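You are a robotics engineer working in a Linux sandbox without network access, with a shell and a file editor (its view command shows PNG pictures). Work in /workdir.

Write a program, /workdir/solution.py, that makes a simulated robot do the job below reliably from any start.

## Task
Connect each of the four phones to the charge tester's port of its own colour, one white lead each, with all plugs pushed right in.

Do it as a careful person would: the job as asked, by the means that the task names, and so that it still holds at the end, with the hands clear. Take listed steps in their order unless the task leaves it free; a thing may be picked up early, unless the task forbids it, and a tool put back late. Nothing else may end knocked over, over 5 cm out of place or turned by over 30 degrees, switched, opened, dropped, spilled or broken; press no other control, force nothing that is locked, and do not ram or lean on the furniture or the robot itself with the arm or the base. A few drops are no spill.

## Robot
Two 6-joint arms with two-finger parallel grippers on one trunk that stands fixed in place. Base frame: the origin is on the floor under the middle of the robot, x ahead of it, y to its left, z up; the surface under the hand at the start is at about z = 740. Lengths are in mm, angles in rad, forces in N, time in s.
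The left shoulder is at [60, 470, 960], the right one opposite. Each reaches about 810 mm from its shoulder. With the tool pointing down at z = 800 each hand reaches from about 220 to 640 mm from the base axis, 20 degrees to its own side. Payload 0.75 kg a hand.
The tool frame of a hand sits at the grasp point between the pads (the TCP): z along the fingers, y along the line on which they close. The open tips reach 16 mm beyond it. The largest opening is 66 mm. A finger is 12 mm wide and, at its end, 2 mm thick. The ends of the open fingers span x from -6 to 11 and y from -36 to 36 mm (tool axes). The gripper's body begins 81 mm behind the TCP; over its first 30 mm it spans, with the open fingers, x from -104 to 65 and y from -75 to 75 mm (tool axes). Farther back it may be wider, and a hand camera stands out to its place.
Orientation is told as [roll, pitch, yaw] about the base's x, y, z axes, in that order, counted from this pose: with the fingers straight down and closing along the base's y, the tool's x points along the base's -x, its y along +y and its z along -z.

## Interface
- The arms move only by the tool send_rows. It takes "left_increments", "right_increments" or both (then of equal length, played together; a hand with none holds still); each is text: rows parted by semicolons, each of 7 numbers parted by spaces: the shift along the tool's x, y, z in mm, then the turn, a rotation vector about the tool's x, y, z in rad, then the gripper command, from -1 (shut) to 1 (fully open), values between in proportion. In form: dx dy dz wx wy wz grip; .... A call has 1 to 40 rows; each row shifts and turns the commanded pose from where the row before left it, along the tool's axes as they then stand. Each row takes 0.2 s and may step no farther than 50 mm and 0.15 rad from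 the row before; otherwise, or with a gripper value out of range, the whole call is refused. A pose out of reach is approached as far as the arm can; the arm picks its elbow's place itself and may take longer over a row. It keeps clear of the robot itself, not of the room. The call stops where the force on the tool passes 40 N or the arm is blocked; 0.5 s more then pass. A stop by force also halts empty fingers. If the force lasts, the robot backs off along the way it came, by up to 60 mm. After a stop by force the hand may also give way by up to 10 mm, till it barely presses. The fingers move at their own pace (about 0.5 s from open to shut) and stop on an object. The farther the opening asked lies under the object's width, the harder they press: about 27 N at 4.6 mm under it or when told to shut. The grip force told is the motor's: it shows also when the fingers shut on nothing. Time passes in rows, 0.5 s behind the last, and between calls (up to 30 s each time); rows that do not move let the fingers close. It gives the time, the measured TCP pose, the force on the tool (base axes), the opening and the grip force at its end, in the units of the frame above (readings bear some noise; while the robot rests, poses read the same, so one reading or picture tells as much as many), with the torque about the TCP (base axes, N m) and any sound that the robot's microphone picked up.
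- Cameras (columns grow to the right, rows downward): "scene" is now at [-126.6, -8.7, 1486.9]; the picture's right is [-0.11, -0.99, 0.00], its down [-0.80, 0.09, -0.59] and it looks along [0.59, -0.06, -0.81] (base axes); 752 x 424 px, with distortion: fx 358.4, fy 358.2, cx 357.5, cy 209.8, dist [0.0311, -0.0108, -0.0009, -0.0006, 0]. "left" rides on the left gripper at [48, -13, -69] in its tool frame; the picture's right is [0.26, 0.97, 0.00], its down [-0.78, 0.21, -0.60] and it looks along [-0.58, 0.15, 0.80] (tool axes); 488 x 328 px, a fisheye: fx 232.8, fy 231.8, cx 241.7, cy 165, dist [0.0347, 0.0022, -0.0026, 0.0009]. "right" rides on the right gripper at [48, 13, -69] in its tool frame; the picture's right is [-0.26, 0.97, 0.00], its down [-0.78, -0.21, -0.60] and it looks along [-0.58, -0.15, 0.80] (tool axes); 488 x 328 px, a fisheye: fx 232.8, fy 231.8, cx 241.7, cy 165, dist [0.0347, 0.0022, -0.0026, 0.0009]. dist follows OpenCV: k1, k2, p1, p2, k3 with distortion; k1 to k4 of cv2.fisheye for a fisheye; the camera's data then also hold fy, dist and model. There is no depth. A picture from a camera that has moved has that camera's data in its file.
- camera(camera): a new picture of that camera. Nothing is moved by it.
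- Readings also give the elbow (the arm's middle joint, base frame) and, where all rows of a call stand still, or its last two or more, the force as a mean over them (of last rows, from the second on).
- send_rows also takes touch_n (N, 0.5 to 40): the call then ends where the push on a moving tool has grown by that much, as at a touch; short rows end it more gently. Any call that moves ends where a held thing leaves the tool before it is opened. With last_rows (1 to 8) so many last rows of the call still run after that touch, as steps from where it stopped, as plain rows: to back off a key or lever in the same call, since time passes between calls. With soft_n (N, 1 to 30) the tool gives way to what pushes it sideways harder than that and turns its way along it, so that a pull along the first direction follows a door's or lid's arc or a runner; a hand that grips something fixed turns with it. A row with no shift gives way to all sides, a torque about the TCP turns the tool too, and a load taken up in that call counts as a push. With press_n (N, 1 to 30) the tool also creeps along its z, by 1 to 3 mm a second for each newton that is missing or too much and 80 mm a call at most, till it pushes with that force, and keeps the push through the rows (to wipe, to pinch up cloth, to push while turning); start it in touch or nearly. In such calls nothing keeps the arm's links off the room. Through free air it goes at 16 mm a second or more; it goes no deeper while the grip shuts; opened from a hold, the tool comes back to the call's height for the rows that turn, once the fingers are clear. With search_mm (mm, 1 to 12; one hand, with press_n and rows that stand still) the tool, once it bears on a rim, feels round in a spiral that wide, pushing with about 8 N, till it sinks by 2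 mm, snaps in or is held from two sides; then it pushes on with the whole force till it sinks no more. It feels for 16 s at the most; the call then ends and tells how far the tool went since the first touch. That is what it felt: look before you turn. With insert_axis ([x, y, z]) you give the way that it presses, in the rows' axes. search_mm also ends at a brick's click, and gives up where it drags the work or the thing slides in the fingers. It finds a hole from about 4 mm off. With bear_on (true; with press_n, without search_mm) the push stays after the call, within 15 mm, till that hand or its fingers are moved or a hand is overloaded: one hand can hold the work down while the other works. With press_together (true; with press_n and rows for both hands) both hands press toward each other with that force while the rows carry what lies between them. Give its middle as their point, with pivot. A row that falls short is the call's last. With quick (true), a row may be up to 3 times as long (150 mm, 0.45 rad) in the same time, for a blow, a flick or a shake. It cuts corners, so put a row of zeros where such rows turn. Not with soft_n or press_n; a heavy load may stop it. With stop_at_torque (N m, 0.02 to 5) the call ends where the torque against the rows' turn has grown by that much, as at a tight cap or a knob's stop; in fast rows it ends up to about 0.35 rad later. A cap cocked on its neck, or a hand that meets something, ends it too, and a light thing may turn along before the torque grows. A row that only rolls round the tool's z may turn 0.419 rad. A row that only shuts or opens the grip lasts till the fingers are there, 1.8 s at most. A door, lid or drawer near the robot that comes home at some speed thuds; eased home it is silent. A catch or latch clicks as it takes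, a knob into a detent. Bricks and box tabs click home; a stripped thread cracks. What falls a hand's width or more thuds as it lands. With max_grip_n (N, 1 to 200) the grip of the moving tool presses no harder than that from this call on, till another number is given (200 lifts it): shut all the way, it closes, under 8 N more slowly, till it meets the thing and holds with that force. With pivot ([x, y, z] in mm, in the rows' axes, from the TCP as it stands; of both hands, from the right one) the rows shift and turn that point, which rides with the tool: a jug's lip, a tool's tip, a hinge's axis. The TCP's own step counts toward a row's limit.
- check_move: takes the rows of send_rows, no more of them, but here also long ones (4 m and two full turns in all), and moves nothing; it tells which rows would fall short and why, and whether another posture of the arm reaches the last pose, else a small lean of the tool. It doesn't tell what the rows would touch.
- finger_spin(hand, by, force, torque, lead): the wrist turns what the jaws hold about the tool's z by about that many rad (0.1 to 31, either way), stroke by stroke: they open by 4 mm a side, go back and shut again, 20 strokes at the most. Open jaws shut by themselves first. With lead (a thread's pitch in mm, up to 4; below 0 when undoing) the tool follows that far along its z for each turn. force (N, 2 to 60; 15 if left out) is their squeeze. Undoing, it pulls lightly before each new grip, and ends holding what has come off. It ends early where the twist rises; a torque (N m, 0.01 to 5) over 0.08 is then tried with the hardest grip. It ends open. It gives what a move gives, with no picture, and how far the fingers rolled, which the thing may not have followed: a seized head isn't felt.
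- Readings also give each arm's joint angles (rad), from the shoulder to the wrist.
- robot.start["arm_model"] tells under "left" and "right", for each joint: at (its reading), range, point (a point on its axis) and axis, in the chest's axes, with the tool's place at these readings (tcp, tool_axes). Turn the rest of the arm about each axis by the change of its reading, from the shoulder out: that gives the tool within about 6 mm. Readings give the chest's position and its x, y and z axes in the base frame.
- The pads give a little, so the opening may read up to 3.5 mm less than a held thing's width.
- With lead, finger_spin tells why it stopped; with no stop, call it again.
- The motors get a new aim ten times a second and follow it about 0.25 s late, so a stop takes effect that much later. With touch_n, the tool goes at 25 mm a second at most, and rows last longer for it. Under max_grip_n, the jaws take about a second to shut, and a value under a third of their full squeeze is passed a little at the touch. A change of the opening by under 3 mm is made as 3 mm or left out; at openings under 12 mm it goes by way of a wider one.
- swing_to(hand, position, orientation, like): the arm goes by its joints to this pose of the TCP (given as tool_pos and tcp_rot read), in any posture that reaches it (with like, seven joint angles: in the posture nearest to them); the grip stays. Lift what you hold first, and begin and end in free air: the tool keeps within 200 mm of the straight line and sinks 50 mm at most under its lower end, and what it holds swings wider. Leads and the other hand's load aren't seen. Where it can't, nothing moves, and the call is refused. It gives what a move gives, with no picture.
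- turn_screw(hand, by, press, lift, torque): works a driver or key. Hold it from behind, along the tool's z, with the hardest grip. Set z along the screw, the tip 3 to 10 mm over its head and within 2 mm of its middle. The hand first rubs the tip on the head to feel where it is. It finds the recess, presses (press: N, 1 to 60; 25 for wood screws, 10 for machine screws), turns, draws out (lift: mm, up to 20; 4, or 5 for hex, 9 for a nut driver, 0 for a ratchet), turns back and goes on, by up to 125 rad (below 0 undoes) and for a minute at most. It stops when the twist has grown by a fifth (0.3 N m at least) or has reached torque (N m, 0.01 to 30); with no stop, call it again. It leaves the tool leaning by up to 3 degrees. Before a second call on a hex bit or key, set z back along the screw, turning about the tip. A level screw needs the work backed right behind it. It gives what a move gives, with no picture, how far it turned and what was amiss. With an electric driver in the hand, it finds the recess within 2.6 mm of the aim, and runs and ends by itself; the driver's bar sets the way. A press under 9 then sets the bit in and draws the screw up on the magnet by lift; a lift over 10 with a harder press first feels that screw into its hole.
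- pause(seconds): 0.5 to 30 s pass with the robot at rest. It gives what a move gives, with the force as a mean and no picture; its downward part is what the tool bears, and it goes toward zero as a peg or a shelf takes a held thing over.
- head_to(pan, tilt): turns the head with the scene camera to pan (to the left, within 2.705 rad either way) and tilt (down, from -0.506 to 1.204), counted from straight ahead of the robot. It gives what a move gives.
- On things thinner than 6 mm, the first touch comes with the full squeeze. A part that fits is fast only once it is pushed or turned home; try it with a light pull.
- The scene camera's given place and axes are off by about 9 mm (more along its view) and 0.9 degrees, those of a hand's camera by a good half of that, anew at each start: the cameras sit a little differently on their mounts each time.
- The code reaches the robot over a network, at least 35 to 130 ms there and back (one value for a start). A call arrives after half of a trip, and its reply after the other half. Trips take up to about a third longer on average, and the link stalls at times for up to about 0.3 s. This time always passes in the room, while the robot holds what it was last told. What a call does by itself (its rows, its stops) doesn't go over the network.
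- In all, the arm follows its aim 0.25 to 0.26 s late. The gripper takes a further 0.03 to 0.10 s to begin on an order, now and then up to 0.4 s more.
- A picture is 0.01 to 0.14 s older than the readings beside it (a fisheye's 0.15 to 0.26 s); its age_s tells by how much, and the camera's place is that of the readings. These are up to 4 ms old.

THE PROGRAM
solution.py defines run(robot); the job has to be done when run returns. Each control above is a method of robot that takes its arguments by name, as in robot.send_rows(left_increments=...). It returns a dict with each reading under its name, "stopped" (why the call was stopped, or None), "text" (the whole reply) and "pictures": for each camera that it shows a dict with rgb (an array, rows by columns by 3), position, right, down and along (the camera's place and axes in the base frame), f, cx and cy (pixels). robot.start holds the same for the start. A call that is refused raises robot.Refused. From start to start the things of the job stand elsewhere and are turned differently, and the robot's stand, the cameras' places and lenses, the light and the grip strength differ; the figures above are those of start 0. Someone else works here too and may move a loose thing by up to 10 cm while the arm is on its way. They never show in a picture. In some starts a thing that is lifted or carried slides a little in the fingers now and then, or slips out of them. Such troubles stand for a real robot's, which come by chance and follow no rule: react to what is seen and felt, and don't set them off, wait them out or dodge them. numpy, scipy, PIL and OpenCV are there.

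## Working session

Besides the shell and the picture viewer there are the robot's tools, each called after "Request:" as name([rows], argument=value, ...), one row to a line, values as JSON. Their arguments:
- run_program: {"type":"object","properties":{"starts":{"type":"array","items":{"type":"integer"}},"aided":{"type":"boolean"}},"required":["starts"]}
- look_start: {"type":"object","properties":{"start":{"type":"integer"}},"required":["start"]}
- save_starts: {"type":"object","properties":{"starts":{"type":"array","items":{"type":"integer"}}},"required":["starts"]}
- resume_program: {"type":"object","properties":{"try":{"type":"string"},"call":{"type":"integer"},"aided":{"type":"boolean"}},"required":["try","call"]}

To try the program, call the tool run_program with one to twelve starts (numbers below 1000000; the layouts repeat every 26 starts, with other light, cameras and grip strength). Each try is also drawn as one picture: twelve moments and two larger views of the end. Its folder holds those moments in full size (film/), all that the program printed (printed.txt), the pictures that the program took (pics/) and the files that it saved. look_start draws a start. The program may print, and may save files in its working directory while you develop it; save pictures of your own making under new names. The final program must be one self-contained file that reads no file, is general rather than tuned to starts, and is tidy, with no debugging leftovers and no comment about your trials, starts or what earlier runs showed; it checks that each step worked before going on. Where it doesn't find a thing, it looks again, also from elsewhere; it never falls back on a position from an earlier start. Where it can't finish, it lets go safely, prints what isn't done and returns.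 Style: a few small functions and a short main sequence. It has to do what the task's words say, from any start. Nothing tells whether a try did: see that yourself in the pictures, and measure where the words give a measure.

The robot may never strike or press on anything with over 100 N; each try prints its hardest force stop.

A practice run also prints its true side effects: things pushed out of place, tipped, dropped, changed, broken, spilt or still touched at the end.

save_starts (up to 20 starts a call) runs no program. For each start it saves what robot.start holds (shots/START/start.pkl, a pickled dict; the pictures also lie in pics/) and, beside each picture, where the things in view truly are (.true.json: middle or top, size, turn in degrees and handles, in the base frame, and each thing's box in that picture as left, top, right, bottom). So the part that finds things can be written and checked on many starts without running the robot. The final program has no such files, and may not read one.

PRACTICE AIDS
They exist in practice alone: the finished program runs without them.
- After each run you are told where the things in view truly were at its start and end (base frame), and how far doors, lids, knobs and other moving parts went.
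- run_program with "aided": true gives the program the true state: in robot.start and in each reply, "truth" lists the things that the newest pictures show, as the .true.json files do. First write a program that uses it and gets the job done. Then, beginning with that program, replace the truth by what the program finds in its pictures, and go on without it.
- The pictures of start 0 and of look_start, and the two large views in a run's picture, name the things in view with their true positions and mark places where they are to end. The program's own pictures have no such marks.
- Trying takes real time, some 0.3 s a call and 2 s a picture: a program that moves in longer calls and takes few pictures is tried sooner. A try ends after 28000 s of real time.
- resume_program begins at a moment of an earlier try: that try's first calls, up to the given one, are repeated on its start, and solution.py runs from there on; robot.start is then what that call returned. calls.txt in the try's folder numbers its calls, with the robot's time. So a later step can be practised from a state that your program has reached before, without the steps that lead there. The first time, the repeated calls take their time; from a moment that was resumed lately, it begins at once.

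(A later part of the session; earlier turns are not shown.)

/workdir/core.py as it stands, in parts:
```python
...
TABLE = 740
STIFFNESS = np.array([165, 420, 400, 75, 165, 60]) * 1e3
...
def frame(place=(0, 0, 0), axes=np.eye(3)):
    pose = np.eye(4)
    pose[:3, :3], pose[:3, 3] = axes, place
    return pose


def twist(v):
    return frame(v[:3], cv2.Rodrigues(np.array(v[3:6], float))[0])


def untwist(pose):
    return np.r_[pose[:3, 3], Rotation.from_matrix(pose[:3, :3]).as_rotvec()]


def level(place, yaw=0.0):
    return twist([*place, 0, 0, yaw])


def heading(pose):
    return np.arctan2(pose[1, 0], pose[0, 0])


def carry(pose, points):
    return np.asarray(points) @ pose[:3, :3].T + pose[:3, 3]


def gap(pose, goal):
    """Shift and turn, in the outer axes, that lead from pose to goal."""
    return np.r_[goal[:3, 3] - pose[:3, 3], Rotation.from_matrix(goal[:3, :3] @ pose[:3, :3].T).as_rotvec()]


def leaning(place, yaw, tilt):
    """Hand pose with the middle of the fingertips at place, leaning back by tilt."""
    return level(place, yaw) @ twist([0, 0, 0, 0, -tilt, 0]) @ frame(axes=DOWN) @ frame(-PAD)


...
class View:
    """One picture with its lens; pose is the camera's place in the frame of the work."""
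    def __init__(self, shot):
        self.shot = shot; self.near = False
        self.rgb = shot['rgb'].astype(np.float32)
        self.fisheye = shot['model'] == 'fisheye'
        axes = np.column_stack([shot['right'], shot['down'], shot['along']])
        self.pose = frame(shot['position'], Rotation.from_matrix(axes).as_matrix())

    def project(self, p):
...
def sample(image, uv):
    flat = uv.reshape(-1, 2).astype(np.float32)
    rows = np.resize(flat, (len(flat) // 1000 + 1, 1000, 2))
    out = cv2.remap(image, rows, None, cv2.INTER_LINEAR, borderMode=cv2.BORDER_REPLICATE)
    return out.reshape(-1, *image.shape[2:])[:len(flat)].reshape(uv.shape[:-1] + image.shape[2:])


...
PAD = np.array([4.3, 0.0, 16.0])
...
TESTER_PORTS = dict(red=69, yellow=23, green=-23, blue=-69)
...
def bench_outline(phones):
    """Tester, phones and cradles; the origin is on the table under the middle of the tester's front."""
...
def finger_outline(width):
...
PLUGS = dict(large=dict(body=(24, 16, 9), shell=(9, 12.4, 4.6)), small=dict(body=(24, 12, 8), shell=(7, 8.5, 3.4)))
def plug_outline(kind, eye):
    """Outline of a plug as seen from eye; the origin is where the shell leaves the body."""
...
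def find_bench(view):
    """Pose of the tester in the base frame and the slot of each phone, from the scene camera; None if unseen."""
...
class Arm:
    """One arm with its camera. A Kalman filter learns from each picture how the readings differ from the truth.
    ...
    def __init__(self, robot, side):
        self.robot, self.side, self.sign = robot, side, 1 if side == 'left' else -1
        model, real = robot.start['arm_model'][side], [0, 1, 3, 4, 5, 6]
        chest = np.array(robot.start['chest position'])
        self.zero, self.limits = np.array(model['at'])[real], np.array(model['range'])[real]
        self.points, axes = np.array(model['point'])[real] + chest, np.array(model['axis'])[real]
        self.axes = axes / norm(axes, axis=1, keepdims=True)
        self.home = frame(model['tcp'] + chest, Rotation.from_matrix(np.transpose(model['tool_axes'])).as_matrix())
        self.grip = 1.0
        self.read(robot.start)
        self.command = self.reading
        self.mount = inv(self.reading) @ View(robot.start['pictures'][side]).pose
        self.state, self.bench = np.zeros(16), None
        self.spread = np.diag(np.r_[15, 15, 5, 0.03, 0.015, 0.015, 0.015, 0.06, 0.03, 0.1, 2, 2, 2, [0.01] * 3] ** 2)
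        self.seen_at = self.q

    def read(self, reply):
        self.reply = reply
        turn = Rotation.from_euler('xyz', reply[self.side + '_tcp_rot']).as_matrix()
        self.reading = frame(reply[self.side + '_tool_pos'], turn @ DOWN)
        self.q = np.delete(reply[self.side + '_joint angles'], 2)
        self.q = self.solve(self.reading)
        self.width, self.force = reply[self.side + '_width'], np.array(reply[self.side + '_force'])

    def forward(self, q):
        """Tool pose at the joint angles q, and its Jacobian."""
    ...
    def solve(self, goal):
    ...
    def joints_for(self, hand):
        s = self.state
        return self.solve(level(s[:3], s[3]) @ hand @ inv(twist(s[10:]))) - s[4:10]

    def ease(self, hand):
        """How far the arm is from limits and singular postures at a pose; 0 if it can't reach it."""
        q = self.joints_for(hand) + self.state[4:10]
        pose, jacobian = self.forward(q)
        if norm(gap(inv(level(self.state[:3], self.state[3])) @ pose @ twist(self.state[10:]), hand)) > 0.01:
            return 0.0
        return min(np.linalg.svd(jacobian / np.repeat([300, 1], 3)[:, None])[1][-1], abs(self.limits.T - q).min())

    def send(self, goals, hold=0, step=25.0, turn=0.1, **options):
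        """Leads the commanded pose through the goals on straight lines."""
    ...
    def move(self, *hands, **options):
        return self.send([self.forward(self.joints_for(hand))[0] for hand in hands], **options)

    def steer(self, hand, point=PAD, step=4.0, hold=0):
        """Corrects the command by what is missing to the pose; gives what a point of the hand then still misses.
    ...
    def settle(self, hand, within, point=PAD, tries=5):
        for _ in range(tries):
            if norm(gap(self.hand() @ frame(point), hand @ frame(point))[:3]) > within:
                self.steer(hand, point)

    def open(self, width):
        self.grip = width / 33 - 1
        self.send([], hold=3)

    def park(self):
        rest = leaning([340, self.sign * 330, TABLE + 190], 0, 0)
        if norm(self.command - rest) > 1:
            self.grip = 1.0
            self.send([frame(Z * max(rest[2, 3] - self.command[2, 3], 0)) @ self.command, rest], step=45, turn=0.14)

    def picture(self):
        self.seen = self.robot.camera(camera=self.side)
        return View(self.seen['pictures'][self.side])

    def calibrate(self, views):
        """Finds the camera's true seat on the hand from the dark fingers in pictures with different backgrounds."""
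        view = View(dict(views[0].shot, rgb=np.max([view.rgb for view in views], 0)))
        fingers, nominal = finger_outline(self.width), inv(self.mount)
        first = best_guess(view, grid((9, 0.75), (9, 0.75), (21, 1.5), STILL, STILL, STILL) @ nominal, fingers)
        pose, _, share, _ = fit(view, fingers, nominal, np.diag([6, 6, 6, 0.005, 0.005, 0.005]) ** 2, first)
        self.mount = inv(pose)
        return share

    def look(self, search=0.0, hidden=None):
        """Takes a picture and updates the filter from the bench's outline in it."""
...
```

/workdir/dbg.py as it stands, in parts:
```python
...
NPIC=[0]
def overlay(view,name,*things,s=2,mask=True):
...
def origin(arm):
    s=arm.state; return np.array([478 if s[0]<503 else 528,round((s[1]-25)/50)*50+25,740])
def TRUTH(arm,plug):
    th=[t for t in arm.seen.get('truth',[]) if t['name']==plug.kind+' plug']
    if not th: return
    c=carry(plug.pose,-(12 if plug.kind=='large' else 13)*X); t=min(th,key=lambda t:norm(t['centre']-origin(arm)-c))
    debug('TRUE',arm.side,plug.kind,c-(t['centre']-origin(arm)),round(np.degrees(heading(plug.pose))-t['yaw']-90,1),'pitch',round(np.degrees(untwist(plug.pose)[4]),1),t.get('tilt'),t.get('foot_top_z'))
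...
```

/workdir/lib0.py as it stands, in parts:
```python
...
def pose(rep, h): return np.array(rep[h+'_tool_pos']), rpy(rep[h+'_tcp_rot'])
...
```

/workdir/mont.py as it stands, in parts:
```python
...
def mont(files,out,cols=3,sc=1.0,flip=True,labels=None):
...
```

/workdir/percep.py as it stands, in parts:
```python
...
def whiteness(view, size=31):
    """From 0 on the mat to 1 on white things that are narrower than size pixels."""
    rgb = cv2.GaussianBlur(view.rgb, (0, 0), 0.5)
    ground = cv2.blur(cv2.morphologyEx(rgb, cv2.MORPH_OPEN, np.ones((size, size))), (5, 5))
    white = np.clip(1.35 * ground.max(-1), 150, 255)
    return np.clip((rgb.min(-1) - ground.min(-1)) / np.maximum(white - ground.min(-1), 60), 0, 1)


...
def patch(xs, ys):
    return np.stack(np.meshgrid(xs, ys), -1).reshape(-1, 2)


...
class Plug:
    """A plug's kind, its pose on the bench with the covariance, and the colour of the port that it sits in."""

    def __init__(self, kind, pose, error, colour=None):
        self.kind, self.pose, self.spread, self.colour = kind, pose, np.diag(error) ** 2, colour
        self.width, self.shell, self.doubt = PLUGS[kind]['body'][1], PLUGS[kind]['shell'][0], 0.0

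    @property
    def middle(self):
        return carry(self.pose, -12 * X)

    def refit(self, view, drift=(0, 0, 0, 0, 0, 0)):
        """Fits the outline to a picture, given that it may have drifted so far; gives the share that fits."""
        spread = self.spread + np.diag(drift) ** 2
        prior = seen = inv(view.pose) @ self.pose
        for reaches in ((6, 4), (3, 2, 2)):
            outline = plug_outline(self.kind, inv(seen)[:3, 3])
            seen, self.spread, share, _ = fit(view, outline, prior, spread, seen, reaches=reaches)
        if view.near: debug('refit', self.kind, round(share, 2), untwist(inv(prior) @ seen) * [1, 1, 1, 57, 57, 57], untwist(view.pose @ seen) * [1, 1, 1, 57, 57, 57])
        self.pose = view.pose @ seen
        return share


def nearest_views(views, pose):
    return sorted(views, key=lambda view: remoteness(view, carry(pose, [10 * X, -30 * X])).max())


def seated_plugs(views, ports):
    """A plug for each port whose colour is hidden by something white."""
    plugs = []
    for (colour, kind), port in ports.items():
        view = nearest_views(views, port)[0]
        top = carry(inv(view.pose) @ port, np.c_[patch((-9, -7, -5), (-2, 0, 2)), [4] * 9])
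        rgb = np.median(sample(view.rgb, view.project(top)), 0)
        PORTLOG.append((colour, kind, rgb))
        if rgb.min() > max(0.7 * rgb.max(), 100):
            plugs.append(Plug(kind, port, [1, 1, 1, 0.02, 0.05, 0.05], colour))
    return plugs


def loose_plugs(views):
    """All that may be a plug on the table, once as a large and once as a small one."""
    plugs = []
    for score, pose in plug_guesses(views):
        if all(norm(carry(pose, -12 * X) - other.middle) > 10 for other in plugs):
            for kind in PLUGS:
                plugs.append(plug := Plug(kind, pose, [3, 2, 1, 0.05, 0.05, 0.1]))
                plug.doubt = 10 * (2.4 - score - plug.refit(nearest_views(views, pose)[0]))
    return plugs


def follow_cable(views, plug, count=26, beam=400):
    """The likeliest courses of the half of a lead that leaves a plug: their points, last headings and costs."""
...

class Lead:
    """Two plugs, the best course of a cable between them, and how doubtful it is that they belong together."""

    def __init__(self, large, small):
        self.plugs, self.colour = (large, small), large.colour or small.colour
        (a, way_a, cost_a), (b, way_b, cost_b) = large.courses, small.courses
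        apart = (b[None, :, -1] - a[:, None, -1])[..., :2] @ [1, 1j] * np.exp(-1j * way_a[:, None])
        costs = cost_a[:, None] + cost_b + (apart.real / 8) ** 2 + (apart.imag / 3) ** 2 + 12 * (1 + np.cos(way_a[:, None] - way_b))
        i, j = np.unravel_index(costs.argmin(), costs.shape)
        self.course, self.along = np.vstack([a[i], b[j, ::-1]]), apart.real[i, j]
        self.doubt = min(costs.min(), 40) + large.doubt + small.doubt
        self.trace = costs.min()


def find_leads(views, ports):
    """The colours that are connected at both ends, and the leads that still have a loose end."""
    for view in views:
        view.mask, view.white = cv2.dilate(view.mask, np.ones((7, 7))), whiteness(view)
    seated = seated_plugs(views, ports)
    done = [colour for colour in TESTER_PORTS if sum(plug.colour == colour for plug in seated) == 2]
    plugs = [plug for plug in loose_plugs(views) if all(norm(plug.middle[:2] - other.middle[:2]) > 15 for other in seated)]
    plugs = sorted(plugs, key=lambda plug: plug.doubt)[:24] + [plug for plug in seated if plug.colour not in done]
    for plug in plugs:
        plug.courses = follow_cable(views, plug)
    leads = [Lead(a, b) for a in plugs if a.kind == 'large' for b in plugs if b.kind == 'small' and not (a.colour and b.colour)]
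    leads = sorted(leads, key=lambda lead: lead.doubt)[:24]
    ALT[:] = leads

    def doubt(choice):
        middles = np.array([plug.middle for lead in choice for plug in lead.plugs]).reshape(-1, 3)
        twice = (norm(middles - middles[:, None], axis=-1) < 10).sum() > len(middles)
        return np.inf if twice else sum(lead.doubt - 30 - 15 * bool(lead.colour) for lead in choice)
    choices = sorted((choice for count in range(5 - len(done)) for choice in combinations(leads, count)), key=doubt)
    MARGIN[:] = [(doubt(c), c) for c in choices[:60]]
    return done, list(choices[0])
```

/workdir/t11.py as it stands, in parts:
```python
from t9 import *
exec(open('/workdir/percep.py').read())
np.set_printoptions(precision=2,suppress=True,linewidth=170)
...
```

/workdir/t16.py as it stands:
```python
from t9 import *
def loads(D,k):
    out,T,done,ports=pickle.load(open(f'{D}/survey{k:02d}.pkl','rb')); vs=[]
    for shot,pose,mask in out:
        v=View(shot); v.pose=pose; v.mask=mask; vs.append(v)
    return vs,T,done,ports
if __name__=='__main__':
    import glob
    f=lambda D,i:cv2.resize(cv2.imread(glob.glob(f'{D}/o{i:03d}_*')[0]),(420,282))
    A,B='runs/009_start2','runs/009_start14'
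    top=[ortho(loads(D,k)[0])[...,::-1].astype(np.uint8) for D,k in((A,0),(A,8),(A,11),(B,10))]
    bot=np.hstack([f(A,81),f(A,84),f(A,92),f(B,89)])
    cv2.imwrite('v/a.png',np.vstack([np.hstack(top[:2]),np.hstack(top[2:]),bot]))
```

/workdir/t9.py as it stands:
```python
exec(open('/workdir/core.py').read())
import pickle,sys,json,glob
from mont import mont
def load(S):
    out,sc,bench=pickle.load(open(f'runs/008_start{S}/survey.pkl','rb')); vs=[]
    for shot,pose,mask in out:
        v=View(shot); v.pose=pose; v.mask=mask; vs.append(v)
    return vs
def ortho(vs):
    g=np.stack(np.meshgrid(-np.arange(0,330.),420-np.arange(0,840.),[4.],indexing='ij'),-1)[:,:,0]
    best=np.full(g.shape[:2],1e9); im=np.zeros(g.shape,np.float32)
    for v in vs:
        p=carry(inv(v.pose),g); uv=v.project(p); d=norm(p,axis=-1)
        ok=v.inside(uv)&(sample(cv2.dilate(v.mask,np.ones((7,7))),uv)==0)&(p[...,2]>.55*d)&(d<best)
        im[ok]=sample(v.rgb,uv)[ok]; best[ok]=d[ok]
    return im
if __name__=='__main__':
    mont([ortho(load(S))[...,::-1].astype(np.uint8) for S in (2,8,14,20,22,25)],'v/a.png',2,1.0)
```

View /workdir/v/a.png

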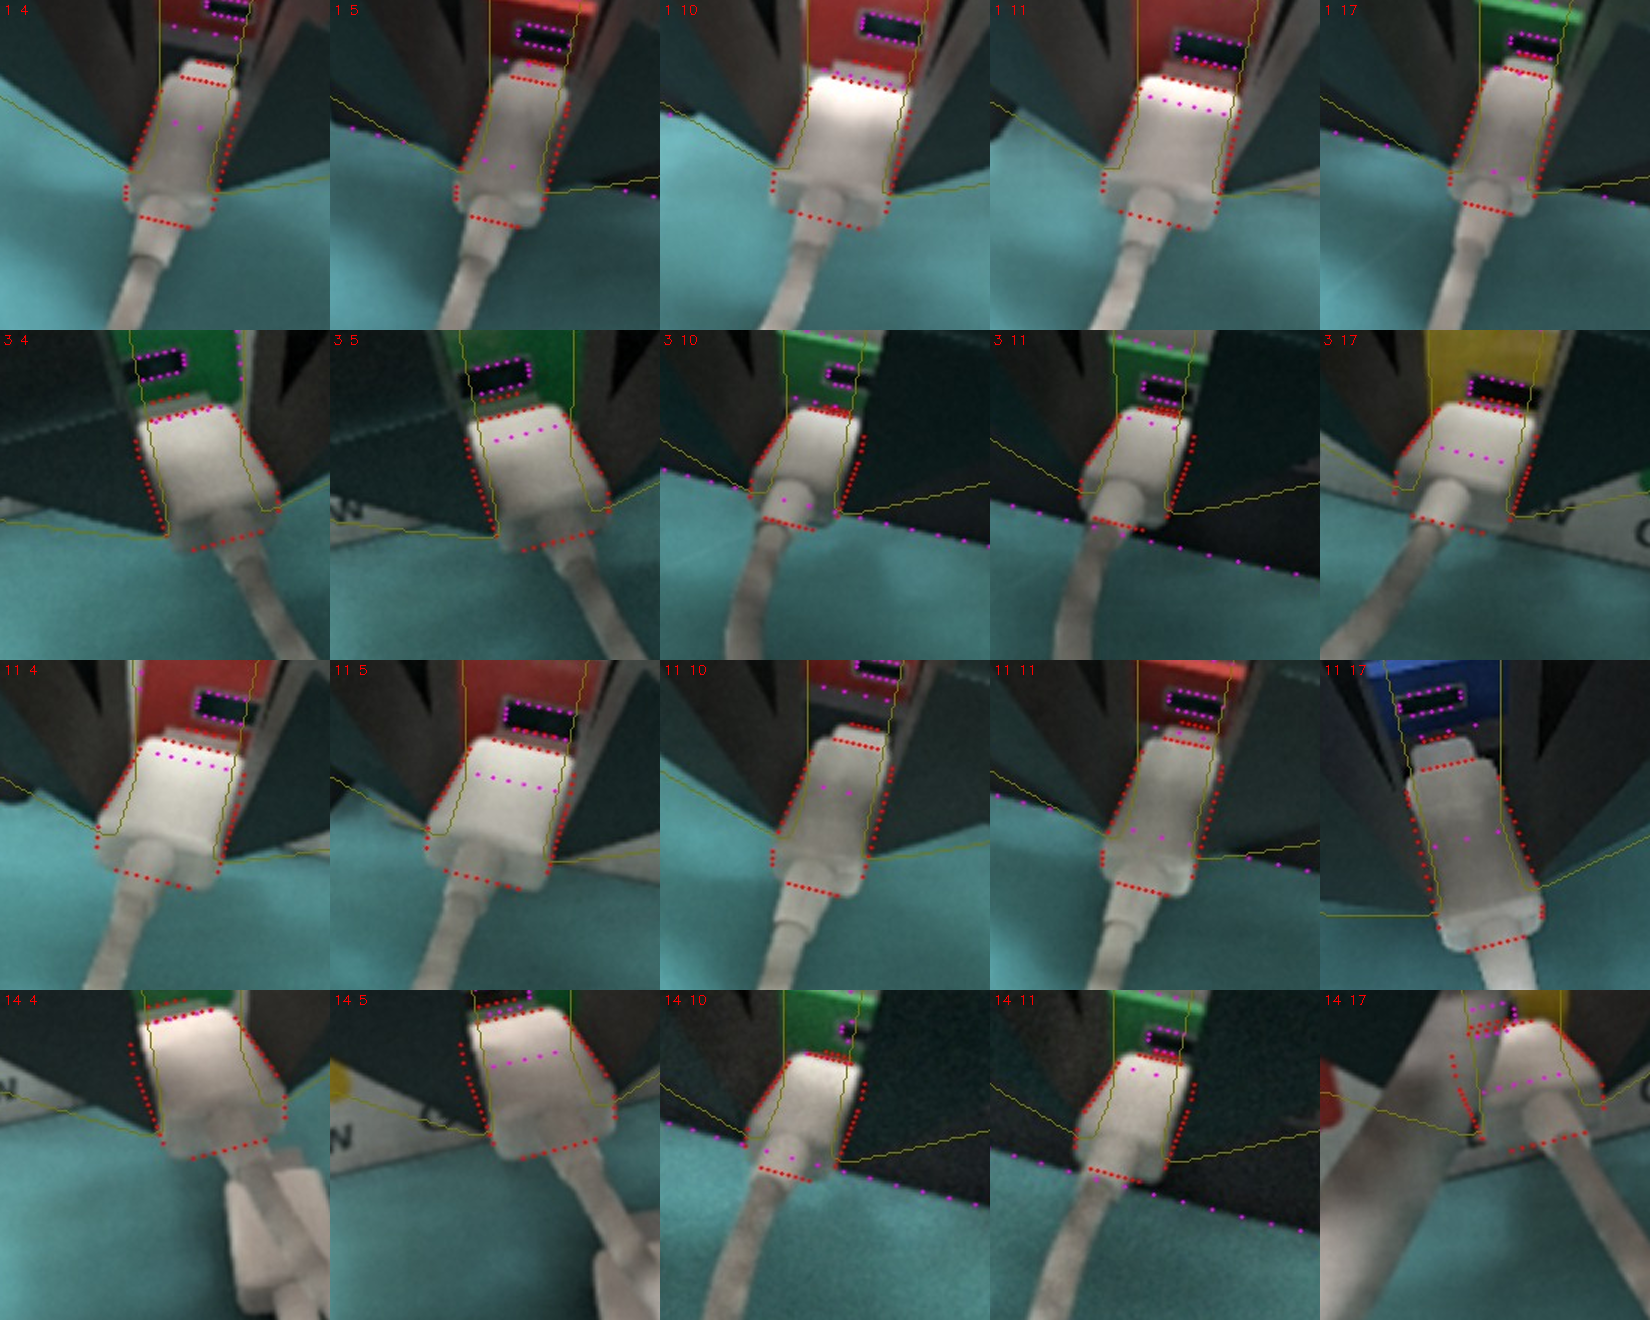

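```bash
cd /workdir && cp task.py task_old.py && python - <<'E'
p=open('percep.py').read()
a=p.index("def seated_plugs"); b=p.index("def loose_plugs")
p=p[:a]+'''def seated_plugs(views, ports):
    """A plug for each port in front of which something white stands out."""
    plugs = []
    for (colour, kind), port in ports.items():
        view = nearest_views(views, port)[0]
        tops = np.array([np.c_[patch((-9, -7, -5), (y - 2, y, y + 2)), [4] * 9] for y in (0, -13, 13)])
        middle, *sides = np.median(sample(view.rgb, view.project(carry(inv(view.pose) @ port, tops))).min(-1), 1)
        PORTLOG.append((colour, kind, middle, middle - min(sides)))
        if middle > max(90, min(sides) + 45):
            plugs.append(Plug(kind, port, [1, 1, 1, 0.02, 0.05, 0.05], colour))
    return plugs


'''+p[b:]
p=p.replace('''    def refit(self, view''','''    @property
    def body(self):
        return carry(self.pose, np.outer((-4, -13, -22), X))

    def refit(self, view''')
a=p.index("class Lead:")
p=p[:a]+'''class Lead:
    """Two plugs, the best course of a cable from the large to the small one, and the doubt that it is there."""

    def __init__(self, large, small):
        self.plugs, self.colour = (large, small), large.colour or small.colour
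        self.loose = [plug for plug in self.plugs if not plug.colour]
        (a, way_a, cost_a), (b, way_b, cost_b) = large.courses, small.courses
        apart = (b[None, :, -1] - a[:, None, -1])[..., :2] @ [1, 1j] * np.exp(-1j * way_a[:, None])
        costs = cost_a[:, None] + cost_b + (apart.real / 8) ** 2 + (apart.imag / 3) ** 2
        costs += 12 * (1 + np.cos(way_a[:, None] - way_b))
        i, j = np.unravel_index(costs.argmin(), costs.shape)
        self.course = np.vstack([large.body[:2], a[i], b[j, ::-1], small.body[1::-1]])
        self.doubt = min(costs.min(), 28) + large.doubt + small.doubt
        self.trace = costs.min()  # debug

    def course_from(self, plug):
        return self.course if plug is self.plugs[0] else self.course[::-1]

    def partner(self, plug):
        return self.plugs[plug is self.plugs[0]]


def find_leads(views, seated):
    """The leads, up to four, that together best explain the pictures."""
    plugs = [plug for plug in loose_plugs(views) if all(norm((plug.middle - other.middle)[:2]) > 15 for other in seated)]
    plugs = sorted(plugs, key=lambda plug: plug.doubt)[:24] + seated
    for plug in plugs:
        plug.courses = follow_cable(views, plug)
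    done = [Lead(a, b) for a, b in combinations(seated, 2) if a.colour == b.colour]
    plugs = [plug for plug in plugs if all(plug not in lead.plugs for lead in done)]
    pairs = [(a, b) for a in plugs for b in plugs if (a.kind, b.kind) == tuple(PLUGS) and not (a.colour and b.colour)]
    leads = sorted((Lead(*pair) for pair in pairs), key=lambda lead: lead.doubt)[:24]

    def doubt(choice):
        middles = np.array([plug.middle for lead in choice for plug in lead.plugs]).reshape(-1, 3)
        twice = (norm(middles - middles[:, None], axis=-1) < 10).sum() > len(middles)
        return np.inf if twice else sum(lead.doubt - 25 - 8 * bool(lead.colour) for lead in choice)
    MARGIN[:] = [(doubt(c), c) for c in sorted((choice for count in range(5 - len(done)) for choice in combinations(leads, count)), key=doubt)[:60]]  # debug
    return done + list(min((choice for count in range(5 - len(done)) for choice in combinations(leads, count)), key=doubt))
'''
open('percep.py','w').write(p)
E
cat > plan.py <<'E'
# ---------------------------------------------------------------- what to do next

def clearance(points, course):
    """Level distance between a course and each group of points."""
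    return norm(points[..., None, :2] - course[:, :2], axis=-1).min((-1, -2))


def enclosed(points, course):
    """Whether points lie between the bench and a course that begins and ends there."""
    x, y = points[..., :1], points[..., 1:2]
    return (np.diff(course[:, 1] < y) & (course[1:, 0] < x)).sum(-1) % 2 == 1


def bow(ports, colour):
    """The course that a lead takes once it is plugged in at both ends."""
    a, b = (ports[colour, kind][1, 3] for kind in PLUGS)
    angle = np.linspace(0, np.pi, 50)
    return np.c_[-153 * np.sin(angle), (a + b) / 2 + (a - b) / 2 * np.cos(angle), 0 * angle]


def trapped(plug, port, course, margin):
    """Whether a plug lies under a plugged lead, or would have to be wound round it on the way to its port."""
    return clearance(plug.body, course) < margin or enclosed(plug.middle, course) > enclosed(carry(port, -30 * X), course)


def cables_round(plug, lead, leads):
    return np.vstack([other.course for other in leads if other is not lead] + [lead.course_from(plug)[24:]])


def awkward(plug, lead, leads):
    """Whether the fingers lack the room to take a plug."""
    yaw = abs(heading(plug.pose))
    return clearance(plug.body, cables_round(plug, lead, leads)) < 15 or yaw > 1.4 or plug.middle[0] > -25 - 45 * np.sin(yaw)


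def choose_order(leads, ports, colours):
    """The unfinished leads, each with a colour, in the order that buries the fewest plugs."""
    todo, bows = [lead for lead in leads if lead.loose], {colour: bow(ports, colour) for colour in TESTER_PORTS}
    crowded = {lead: sum(awkward(plug, lead, leads) for plug in lead.loose) for lead in todo}

    def trouble(order):
        cost = 0.8 * crowded[order[0][0]]
        for rank, (lead, colour) in enumerate(order):
            if colour not in ([lead.colour] if lead.colour else colours):
                return np.inf
            large, small = lead.plugs
            cost += 20 * rank * bool(lead.colour) + 5 * ((small.middle - large.middle)[1] * ports[colour, 'small'][1, 3] < 0)
            for plug in lead.loose:
                port = ports[colour, plug.kind]
                cost += (norm(plug.middle - port[:3, 3]) / 250) ** 2
                cost += sum(trapped(plug, port, bows[earlier], 30) for _, earlier in order[:rank])
        return cost
    return min((list(zip(order, choice)) for order in permutations(todo)
                for choice in permutations(TESTER_PORTS, len(todo))), key=trouble)


def in_the_way(order, leads, ports):
    """The plugs that have to be pulled clear before the first lead is connected, each with its rank in the order."""
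    plugged, found = [lead.course for lead in leads if not lead.loose], []
    for rank, (lead, colour) in enumerate(order):
        for plug in lead.loose:
            port = ports[colour, plug.kind]
            if rank:
                found += [(rank, plug)] * int(trapped(plug, port, bow(ports, order[0][1]), 30))
            elif awkward(plug, lead, leads) or any(trapped(plug, port, course, 18) for course in plugged):
                found.append((rank, plug))
    return found


def cable_grip(plug, lead, leads):
    """The nearest place behind a plug where the fingers can take its cable, and how far behind it that is."""
    course, others = lead.course_from(plug)[:32], cables_round(plug, lead, leads)
    cost = np.arange(len(course)) + 4 * np.maximum(17 - clearance(course[:, None], others), 0)
    cost += np.maximum(course[:, 0] + 65, 0) + np.maximum(-245 - course[:, 0], 0)
    cost += sum(20 * enclosed(course, other.course) for other in leads if not other.loose)
    k = 5 + cost[5:-1].argmin()
    way = course[k - 1] - course[k + 1]
    return level([*course[k, :2], 0], np.arctan(way[1] / (way[0] + 1e-9))), k - 5


def clear_place(plug, rank, order, leads, ports):
    """Where to take a plug's cable and where to lay it down, so that no lead will cover the plug."""
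    lead, colour = order[rank]
    grip, slack = cable_grip(plug, lead, leads)
    yaw = heading(plug.pose)
    goals = [level([x, y, 0], heading(grip) + np.clip(np.clip(yaw, -0.7, 0.7) - yaw, -0.8, 0.8))
             for x, y in patch(range(-245, -60, 10), range(-330, 331, 10))]
    bodies = np.array([carry(goal @ inv(grip), plug.body) for goal in goals])
    middles, partner = bodies[:, 1], lead.partner(plug).middle
    shift, apart = carry(inv(plug.pose), middles) + 13 * X, norm(middles - partner, axis=1)
    outward = (middles - partner)[:, 1] * np.sign((ports[colour, plug.kind] - ports[colour, lead.partner(plug).kind])[1, 3])
    faults = [24 - clearance(bodies, cables_round(plug, lead, leads)), 50 - outward, (apart - 200) / 2,
              middles[:, 0] + 65, -200 - middles[:, 0], abs(middles[:, 1]) - 325, -185 - (middles + partner)[:, 0] / 2,
              min(slack, 5) / 20 * (norm(shift, axis=1) + 1.2 * shift[:, 0])]
    for course in [bow(ports, earlier) for _, earlier in order[:rank]] + [other.course for other in leads if not other.loose]:
        faults.append(40 - clearance(bodies, course) * np.where(enclosed(middles, course), -1, 1))
    best = np.argmin(norm(shift, axis=1) + 8 * np.maximum(faults, 0).sum(0))
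    debug('clear_place', plug.middle[:2], '->', middles[best, :2], 'slack', slack, np.maximum(faults, 0)[:, best].round())
    return grip, goals[best]
E
cat > task.py <<'E'
# ---------------------------------------------------------------- the steps

class Stuck(Exception):
    """The job can't be taken any further."""


def locate_bench(robot):
    """Looks for the tester and the phones, turning the head until they are seen."""
    for pan, tilt in ((0, 0.9), (0.3, 0.8), (-0.3, 0.8), (0, 0.7), (0, 1.0)):
        if found := find_bench(View(robot.camera(camera='scene')['pictures']['scene'])):
            return found
        robot.head_to(pan=pan, tilt=tilt)
    raise Stuck('the tester and the phones were not found')


def learn_errors(arm, bench, phones):
    """Lets an arm learn its errors by looking at the bench from several places."""
    arm.state[:4], arm.bench = np.r_[bench[:3, 3], heading(bench)], bench_outline(phones)
    side, middle = arm.sign, -bench[1, 3]
    views = [View(arm.robot.start['pictures'][arm.side]), arm.picture()]
    for x, y in ((-80, 110), (-130, 60), (-60, 170), (-150, 150)):
        arm.move(leaning([x, middle + side * y, 130], 0, 0.2), hold=2, step=45)
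        views.append(arm.picture())
        if arm.calibrate(views) and arm.look(0.18).good:
            break
    else:
        raise Stuck(f'the {arm.side} camera does not find the tester')
    for place, yaw, tilt in (([-50, side * 200, 70], 0, 0.3), ([-45, middle + side * 50, 55], 0, 0.5),
                             ([-150, side * 170, 90], -side * 0.4, 0.1)):
        arm.move(leaning(place, yaw, tilt), hold=2, step=45)
        arm.look(0.02)
    arm.park()


def set_up(robot, arms):
    """Finds the bench; gives the pose of each port in its frame."""
    for arm in arms:
        arm.park()
    bench, phones = locate_bench(robot)
    for arm in arms:
        learn_errors(arm, bench, phones)
    return {(colour, kind): frame([0, y, z]) for colour in TESTER_PORTS
            for kind, y, z in (('large', TESTER_PORTS[colour], 32), ('small', phones[colour], 29))}


def make_room(arms, arm):
    for other in arms:
        if other is not arm:
            other.park()


def photograph_table(arms, offset):
    """Pictures from above that together show the whole table in front of the bench."""
    views, spots = [], [(-170, 280), (-100, 170), (-170, 60), (-170, -60), (-100, -170), (-170, -280)]
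    for x, y in spots if arms[1].parked else spots[::-1]:
        options = [(arm, level([x + offset, y + offset, 0]) @ twist(-arm.sign * roll * np.eye(6)[3]) @ leaning(200 * Z, 0, -0.45))
                   for roll in (0.1, 0.2, 0.3, 0.4) for arm in arms]
        arm, hand = max(options, key=lambda option: min(option[0].ease(option[1]), 0.28))
        make_room(arms, arm)
        arm.grip = 1.0
        arm.move(hand, hold=2, step=45, turn=0.14)
        views.append(view := arm.look())
        view.mask, view.white = cv2.dilate(view.mask, np.ones((7, 7))), whiteness(view)
    return views


def survey(arms, ports):
    """The leads as they lie now and the colours that are still free; looks again from elsewhere if one is missed."""
    for offset in (0, 35, -35):
        views = photograph_table(arms, offset)
        seated = seated_plugs(views, ports)
        leads = find_leads(views, seated)
        SURVEY(arms, views, leads, seated, ports)  # debug
        if len(leads) == 4 and all(lead.doubt < 20 for lead in leads):
            break
    return leads, [colour for colour in TESTER_PORTS if all(plug.colour != colour for plug in seated)]


def grip_pose(pose, tilt, above=0.0):
    """Where the hand takes a plug that lies on the table or sits in a port, or stands that much above it."""
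    x, y, z = carry(pose, -13 * X)
    return leaning([x, y, above + (z if z > 20 else 4)], heading(pose), tilt)


def choose_arm(arms, poses_at, tilts):
    """The arm and the tilt with which some poses are reached with the most ease; the other arm makes room."""
    def worth(option):
        return min(0.25, *map(option[0].ease, poses_at(option[1]))) - 0.05 * abs(option[1] - 0.3)
    arm, tilt = max(((arm, tilt) for arm in arms for tilt in tilts), key=worth)
    debug('grip', arm.side, round(tilt, 2), round(worth((arm, tilt)), 2))
    make_room(arms, arm)
    return arm, tilt


def let_go(arm, width):
    arm.open(width + 12)
    arm.move(frame([-3, 0, 15]) @ arm.hand(), frame([-20, 0, 110]) @ arm.hand())


def pull_clear(arms, grip, goal):
    """Takes a cable at grip and lays it down at goal."""
    def at(pose, tilt, above):
        return leaning([*pose[:2, 3], above], heading(pose), tilt)
    arm, tilt = choose_arm(arms, lambda tilt: (at(grip, tilt, 1), at(goal, tilt, 1)), (0.2, 0.1, 0, -0.1, -0.2, 0.3))
    arm.grip = 18 / 33 - 1
    arm.move(at(grip, tilt, 100), step=45, turn=0.14)
    arm.move(at(grip, tilt, 30), hold=2, step=20)
    view = arm.look()
    overlay(view, 'cable')  # debug
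    for above in (11, 0.8):
        arm.steer(at(grip, tilt, above), step=5, hold=1)
        arm.settle(at(grip, tilt, above), 1.5, tries=2)
    arm.open(0)
    debug('cable width', arm.width, arm.force)
    if 0.5 < arm.width < 7:
        arm.move(at(grip, tilt, 12), at(goal, tilt, 16), at(goal, tilt, 5), hold=1, step=10)
        overlay(arm.look(), 'laid')  # debug
    let_go(arm, 6)


def pick_up(arm, plug, tilt):
    """Closes the fingers on a plug; tells whether they hold it."""
    arm.grip = (plug.width + 14) / 33 - 1
    arm.move(grip_pose(plug.pose, tilt, 100), step=45, turn=0.14)
    arm.move(grip_pose(plug.pose, tilt, 26), hold=2, step=20)
    for above, within in ((11, 3), (0.5, 1.5)):
        share = plug.refit(view := arm.look(), [1, 1, 0.5, 0.01, 0.01, 0.02])
        SHOW(view, 'pick', arm, plug)  # debug
        if share < 0.35:
            return False
        arm.steer(grip_pose(plug.pose, tilt, above), step=5, hold=1)
        arm.settle(grip_pose(plug.pose, tilt, above), within, tries=3)
    arm.open(0)
    debug('closed', arm.width, plug.width)
    plug.held = inv(arm.hand()) @ plug.pose
    plug.held[1, 3] = 0
    return holds(arm, plug)


def holds(arm, plug):
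    return abs(arm.width + 1.15 - plug.width) < 1.0


def check_grip(arm, plug, slide):
    """Looks how the plug now sits between the fingers."""
    view = arm.look()
    plug.pose = arm.hand() @ plug.held
    plug.refit(view, slide * np.array([1, 0.2, 0.7, 0.003, 0.04, 0.005]))
    SHOW(view, 'held', arm, plug)  # debug
    plug.held = inv(arm.hand()) @ plug.pose


def press(arm):
    """Pushes straight ahead with a growing force; tells whether the plug snapped home."""
    aim, start, base, snapped = arm.solve(arm.command), arm.hand(), arm.q, False
    for force in (5, 10, 15, 19, 23, 26, 29, 31, 31):
        depth = arm.hand()[0, 3] - start[0, 3]
        relaxed = aim + arm.joints_for(frame(depth * X) @ start) - base
        moved = arm.send([arm.forward(relaxed + force * arm.forward(arm.q)[1][0] / STIFFNESS)[0]], step=2)
        snapped = 'snap' in arm.reply['text']
        debug('PUSH', force, gap(start @ frame(PAD), arm.hand() @ frame(PAD))[:3], arm.force, snapped, arm.reply['stopped'])
        if snapped or not moved or norm(arm.force) > 33 or force > 20 and depth < 1:
            break
    if moved:
        arm.send([arm.forward(relaxed)[0]], hold=1)
    return snapped


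def push_in(arm, plug, port):
    """Carries the held plug to the port and pushes it home; tells whether it is."""
    def at(depth, above=0):
        return port @ frame([depth - plug.shell, 0, above]) @ inv(plug.held)

    def tip():
        return carry(plug.held, plug.shell * X)

    def miss():
        return carry(arm.hand(), tip()) - port[:3, 3]

    check_grip(arm, plug, 1.0)
    arm.move(frame([-8, 0, 50]) @ arm.hand(), step=20)
    for _ in range(3):
        arm.move(at(-42, 28), at(-22), hold=1, step=15)
        if not holds(arm, plug):
            return False
        check_grip(arm, plug, 1.5)
        arm.steer(at(-13), tip())
        arm.steer(at(-7.5), tip(), hold=1)
        check_grip(arm, plug, 0.5)
        TRUTH(arm, plug)  # debug
        for depth in (-4, -1.5, 1):
            before = miss()  # debug
            arm.steer(frame(0.3 * miss() * [0, 1, 1]) @ at(depth), tip(), step=2)
        first = miss()  # debug
        snapped = press(arm)
        debug('ENTER', plug.kind, before, first, miss(), 0, arm.force, snapped)
        if snapped:
            return True
        arm.move(at(-15), step=8)
    return False


def connect(arms, plug, port):
    """Takes a loose plug to a port; if it does not go in, lays it back where it was."""
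    arm, tilt = choose_arm(arms, lambda tilt: (grip_pose(plug.pose, tilt), grip_pose(port, tilt)), TILTS)
    done = False
    if pick_up(arm, plug, tilt):
        source = arm.hand()
        done = push_in(arm, plug, port)
        if not done and holds(arm, plug):
            arm.move(frame([-25, 0, 25]) @ arm.hand(), frame(45 * Z) @ source, frame(3 * Z) @ source, step=15)
    let_go(arm, plug.width)
    return done


TILTS = np.arange(0.17, 0.62, 0.04)


def make_sure(arms, kind, port):
    """Looks closely at a plug in its port and presses it home if it stands out; tells whether it is right in."""
    arm, tilt = choose_arm(arms, lambda tilt: [grip_pose(port, tilt)], TILTS)
    for attempt in range(3):
        arm.grip = 1.0
        arm.move(frame(12 * X) @ grip_pose(port, tilt, 40), hold=2, step=30)
        plug = Plug(kind, port, [3, 0.5, 0.5, 0.02, 0.05, 0.06])
        share = plug.refit(view := arm.look())
        SHOW(view, 'seat', arm, plug)  # debug
        debug('SEAT', plug.pose[:3, 3] - port[:3, 3], round(share, 2))
        TRUTH(arm, plug)  # debug
        if plug.pose[0, 3] > -1.2 or attempt == 2:
            return share > 0.3 and plug.pose[0, 3] > -1.2
        if pick_up(arm, plug, tilt):
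            press(arm)
        let_go(arm, plug.width)


def connect_all(arms, ports):
    """Works through the leads, looking anew before each move; gives the leads as they lie in the end."""
    pulls = 0
    for _ in range(32):
        leads, colours = survey(arms, ports)
        if not any(lead.loose for lead in leads):
            break
        order = choose_order(leads, ports, colours)
        lead, colour = order[0]
        plug = min(lead.loose, key=lambda plug: abs(norm(ports[colour, plug.kind][:3, 3] - lead.partner(plug).middle) - 140))
        blocking = in_the_way(order, leads, ports)
        debug('=== order', [c for _, c in order], 'blocking', [(r, p.kind) for r, p in blocking], 'next', colour, plug.kind, 'pic', NPIC[0] + 1)
        if blocking and pulls < 4:
            rank, plug = blocking[pulls % len(blocking)]
            pull_clear(arms, *clear_place(plug, rank, order, leads, ports))
            pulls += 1
        else:
            done = connect(arms, plug, ports[colour, plug.kind])
            debug('DONE' if done else 'FAILED')
            pulls = 0
    return leads


def run(robot):
    arms, good = [Arm(robot, side) for side in ('left', 'right')], []
    try:
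        ports = set_up(robot, arms)
        joined = [lead.colour for lead in connect_all(arms, ports) if not lead.loose and lead.doubt < 20]
        good = [(colour, kind) for (colour, kind), port in sorted(ports.items(), key=lambda item: item[1][1, 3])
                if colour in joined and make_sure(arms, kind, port)]
    except (Stuck, robot.Refused) as reason:
        print('Stopped early:', reason)
    for arm in arms:
        arm.park()
    missing = [colour for colour in TESTER_PORTS if any((colour, kind) not in good for kind in PLUGS)]
    print('Not connected: ' + ', '.join(missing) if missing else 'All four phones are connected.')
E
python - <<'E'
c=open('/workdir/core.py').read()
c=c.replace('''    def park(self):
        rest = leaning([340, self.sign * 330, TABLE + 190], 0, 0)
        if norm(self.command - rest) > 1:
            self.grip = 1.0
            self.send([frame(Z * max(rest[2, 3] - self.command[2, 3], 0)) @ self.command, rest], step=45, turn=0.14)
''','''    @property
    def parked(self):
        return norm(self.command - self.rest) < 1

    def park(self):
        if not self.parked:
            raised = frame(Z * max(self.rest[2, 3] - self.command[2, 3], 0)) @ self.command
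            self.send([raised], step=45)
            self.grip = 1.0
            self.send([self.rest], step=45, turn=0.14)
''')
c=c.replace("        self.grip = 1.0\n        self.read(robot.start)","        self.grip, self.rest = 1.0, leaning([340, self.sign * 330, TABLE + 190], 0, 0)\n        self.read(robot.start)")
c=c.replace("""        fingers, nominal = finger_outline(self.width), inv(self.mount)""","""        fingers, nominal = finger_outline(self.width), inv(self.mount)""")
c=c.replace("""        self.mount = inv(pose)
        return share""","""        debug('calibrate', round(share, 2))
        if share > 0.75:
            self.mount = inv(pose)
        return share > 0.75""")
c=c.replace("self.shot = shot; self.near = False","self.shot = shot")
open('/workdir/core.py','w').write(c)
p=open('/workdir/percep.py').read()
p=p.replace("        if view.near: debug('refit'","        if norm(seen[:3, 3]) < 190: debug('refit'").replace("untwist(view.pose @ seen) * [1, 1, 1, 57, 57, 57])","untwist(view.pose @ seen) * [1, 1, 1, 57, 57, 57])  # debug").replace("middle - min(sides)))","middle - min(sides)))  # debug")
open('/workdir/percep.py','w').write(p)
E
cat >> dbg.py <<'E'
NS=[0]
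def SHOW(view,name,arm,plug): overlay(view,name,(np.eye(4),arm.bench),(plug.pose,plug_outline(plug.kind,(inv(plug.pose)@view.pose)[:3,3])))
def SURVEY(arms,views,leads,seated,ports):
    T=[]
    if 'truth' in arms[0].seen:
        th=[t for t in arms[0].robot.camera(camera='scene')['truth'] if 'plug' in t['name']]; o=origin(arms[0])
        T=[(t['name'].split()[0],level(np.array(t['centre'])-o,np.radians(t['yaw']+90))@frame((12 if 'large' in t['name'] else 13)*X)) for t in th]
    L=[(l.colour,l.course,l.trace,[(p.kind,p.pose,p.doubt,p.colour) for p in l.plugs]) for l in leads]
    pickle.dump(([(v.shot,v.pose,v.mask) for v in views],T,L,ports),open(f'survey{NS[0]:02d}.pkl','wb'))
    debug('SURVEY',NS[0],len(seated),[(l.colour,int(l.trace),int(l.doubt),[p.middle[:2].astype(int).tolist() for p in l.loose]) for l in leads]); NS[0]+=1
E
echo "for _f in ('core','percep','plan','task','dbg'): exec(open(f'/workdir/{_f}.py').read())" > solution.py
cat > t23.py <<'E'
from t16 import *
import time
for f in('percep','plan'): exec(open(f'/workdir/{f}.py').read())
np.set_printoptions(precision=1,suppress=True,linewidth=170)
def debug(*a): pass
PORTLOG=[];ALT=[];MARGIN=[]
def prep(vs):
    for v in vs: v.white=whiteness(v)
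    return vs
def all_surveys(pat='runs/014_*'):
    for f in sorted(glob.glob(pat+'/survey*.pkl')):
        yield f[5:-13],int(f[-6:-4]),loads(f[:-13],int(f[-6:-4]))
px=lambda p:np.c_[420-p[:,1],-p[:,0]].round().astype(np.int32)
COL=((0,0,255),(255,0,0),(0,140,0),(255,0,255))
def box(im,pose,w,c): cv2.polylines(im,[px(carry(pose,[[0,w/2,0],[9,0,0],[0,-w/2,0],[-24,-w/2,0],[-24,w/2,0]]))],True,c)
def draw(vs,leads):
    im=np.ascontiguousarray(ortho(vs)[...,::-1].astype(np.uint8))
    for l,c in zip(leads,COL):
        cv2.polylines(im,[px(l.course)],False,c)
        for p in l.plugs: box(im,p.pose,p.width,c)
    return im
if __name__=='__main__':
  on=[];off=[];ims=[]
  for D,k,(vs,T,done,ports) in all_surveys():
    PORTLOG.clear(); seated=seated_plugs(prep(vs),ports)
    for c,kind,*v in PORTLOG: (on if any(norm(t[kind][:3,3]-ports[c,kind][:3,3])<5 for t in T) else off).append(v)
    if k==0:
        leads=find_leads(vs,seated); t0=time.time(); order=choose_order(leads,ports,list(TESTER_PORTS)); B=in_the_way(order,leads,ports); im=draw(vs,leads)
        cv2.polylines(im,[px(bow(ports,order[0][1]))],False,(0,255,255))
        for r,p in B:
            g,goal=clear_place(p,r,order,leads,ports); box(im,goal@inv(g)@p.pose,p.width,(0,0,0)); cv2.arrowedLine(im,*px(np.array([g[:3,3],goal[:3,3]])),(0,0,0))
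        print(D,[c for _,c in order],[(r,p.kind) for r,p in B],round(time.time()-t0,2)); ims.append(im)
  print('on',np.sort(on,0)[:4].T,'off',np.array(sorted(off,key=lambda v:-v[1])[:6]).T); mont(ims,'v/a.png',2,1.0)
E
python t23.py
```

```text
014_start1 ['blue', 'yellow', 'green', 'red'] [] 0.5
014_start11 ['yellow', 'blue', 'red', 'green'] [] 0.52
014_start14 ['green', 'blue', 'yellow', 'red'] [(2, 'large')] 0.62
014_start3 ['green', 'yellow', 'blue', 'red'] [] 0.49
014_start6 ['green', 'blue', 'red', 'yellow'] [(3, 'large')] 0.61
014_start9 ['green', 'yellow', 'blue', 'red'] [(1, 'large')] 0.54
on [[149.9 158.8 163.8 168.5]
 [131.6 139.1 139.3 140.4]] off [[104.2  97.9  92.4  65.9  98.4  65.4]
 [ 41.8  27.4  27.1  25.   22.5  21.3]]
```

View /workdir/v/a.png

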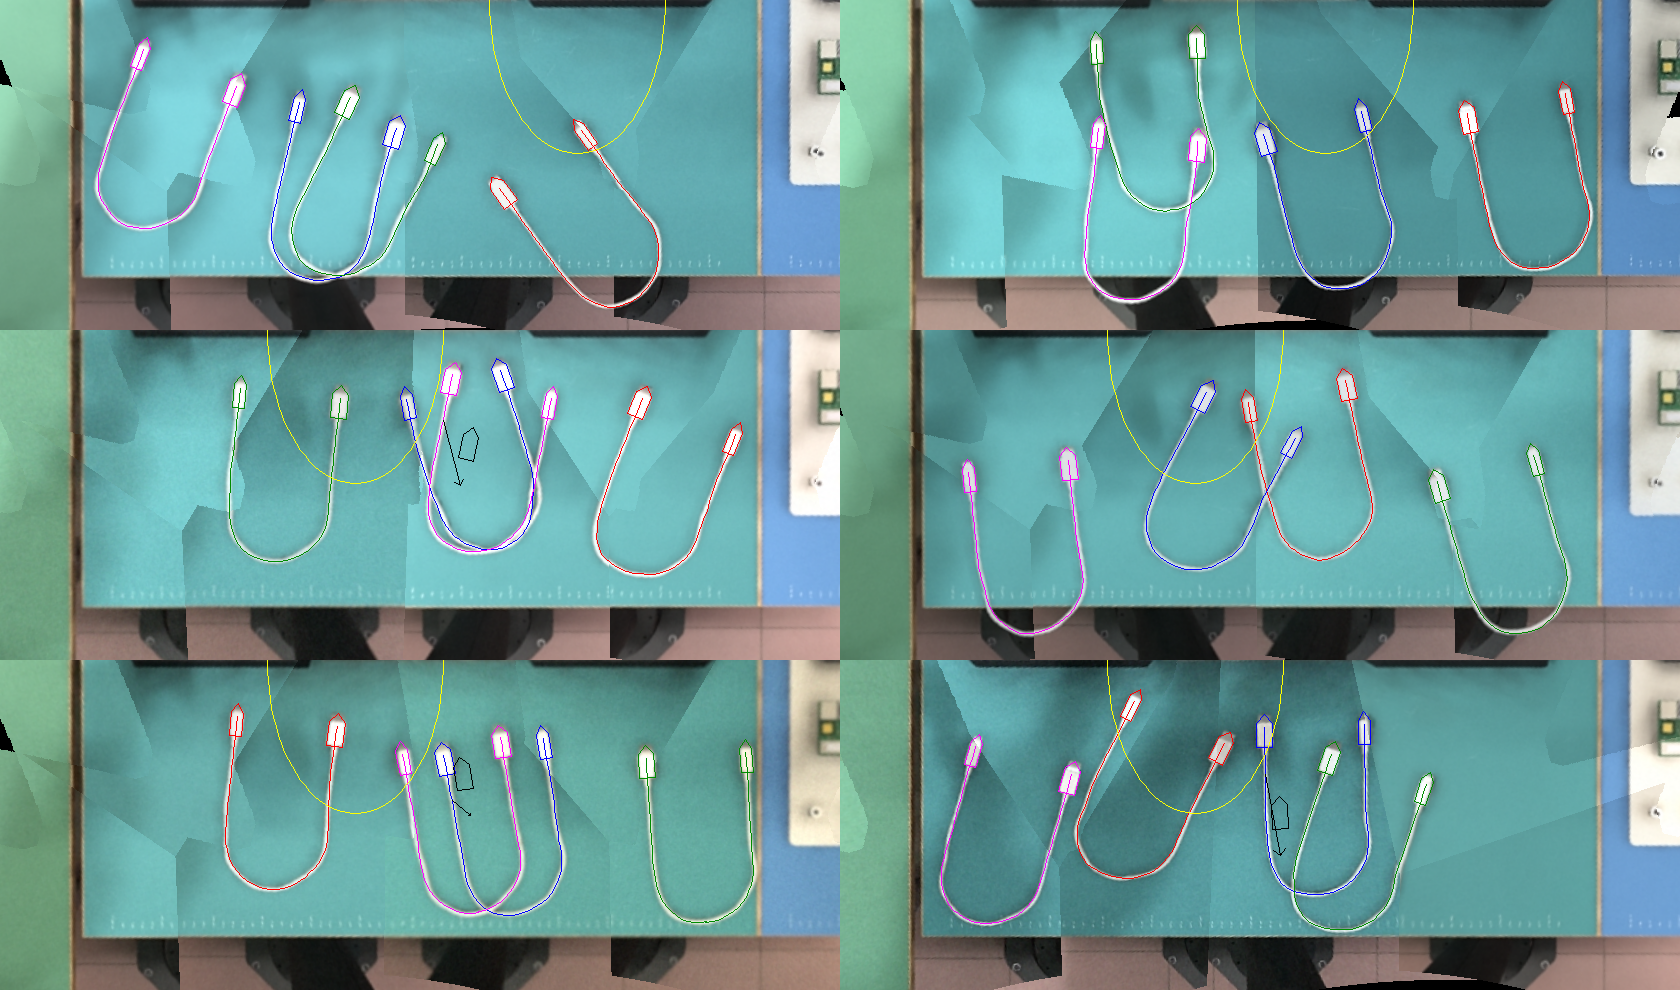

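```bash
cd /workdir && sed -i 's/if middle > max(90, min(sides) + 45):/if middle > min(sides) + 75:/' percep.py
```

```text
(no output)
```

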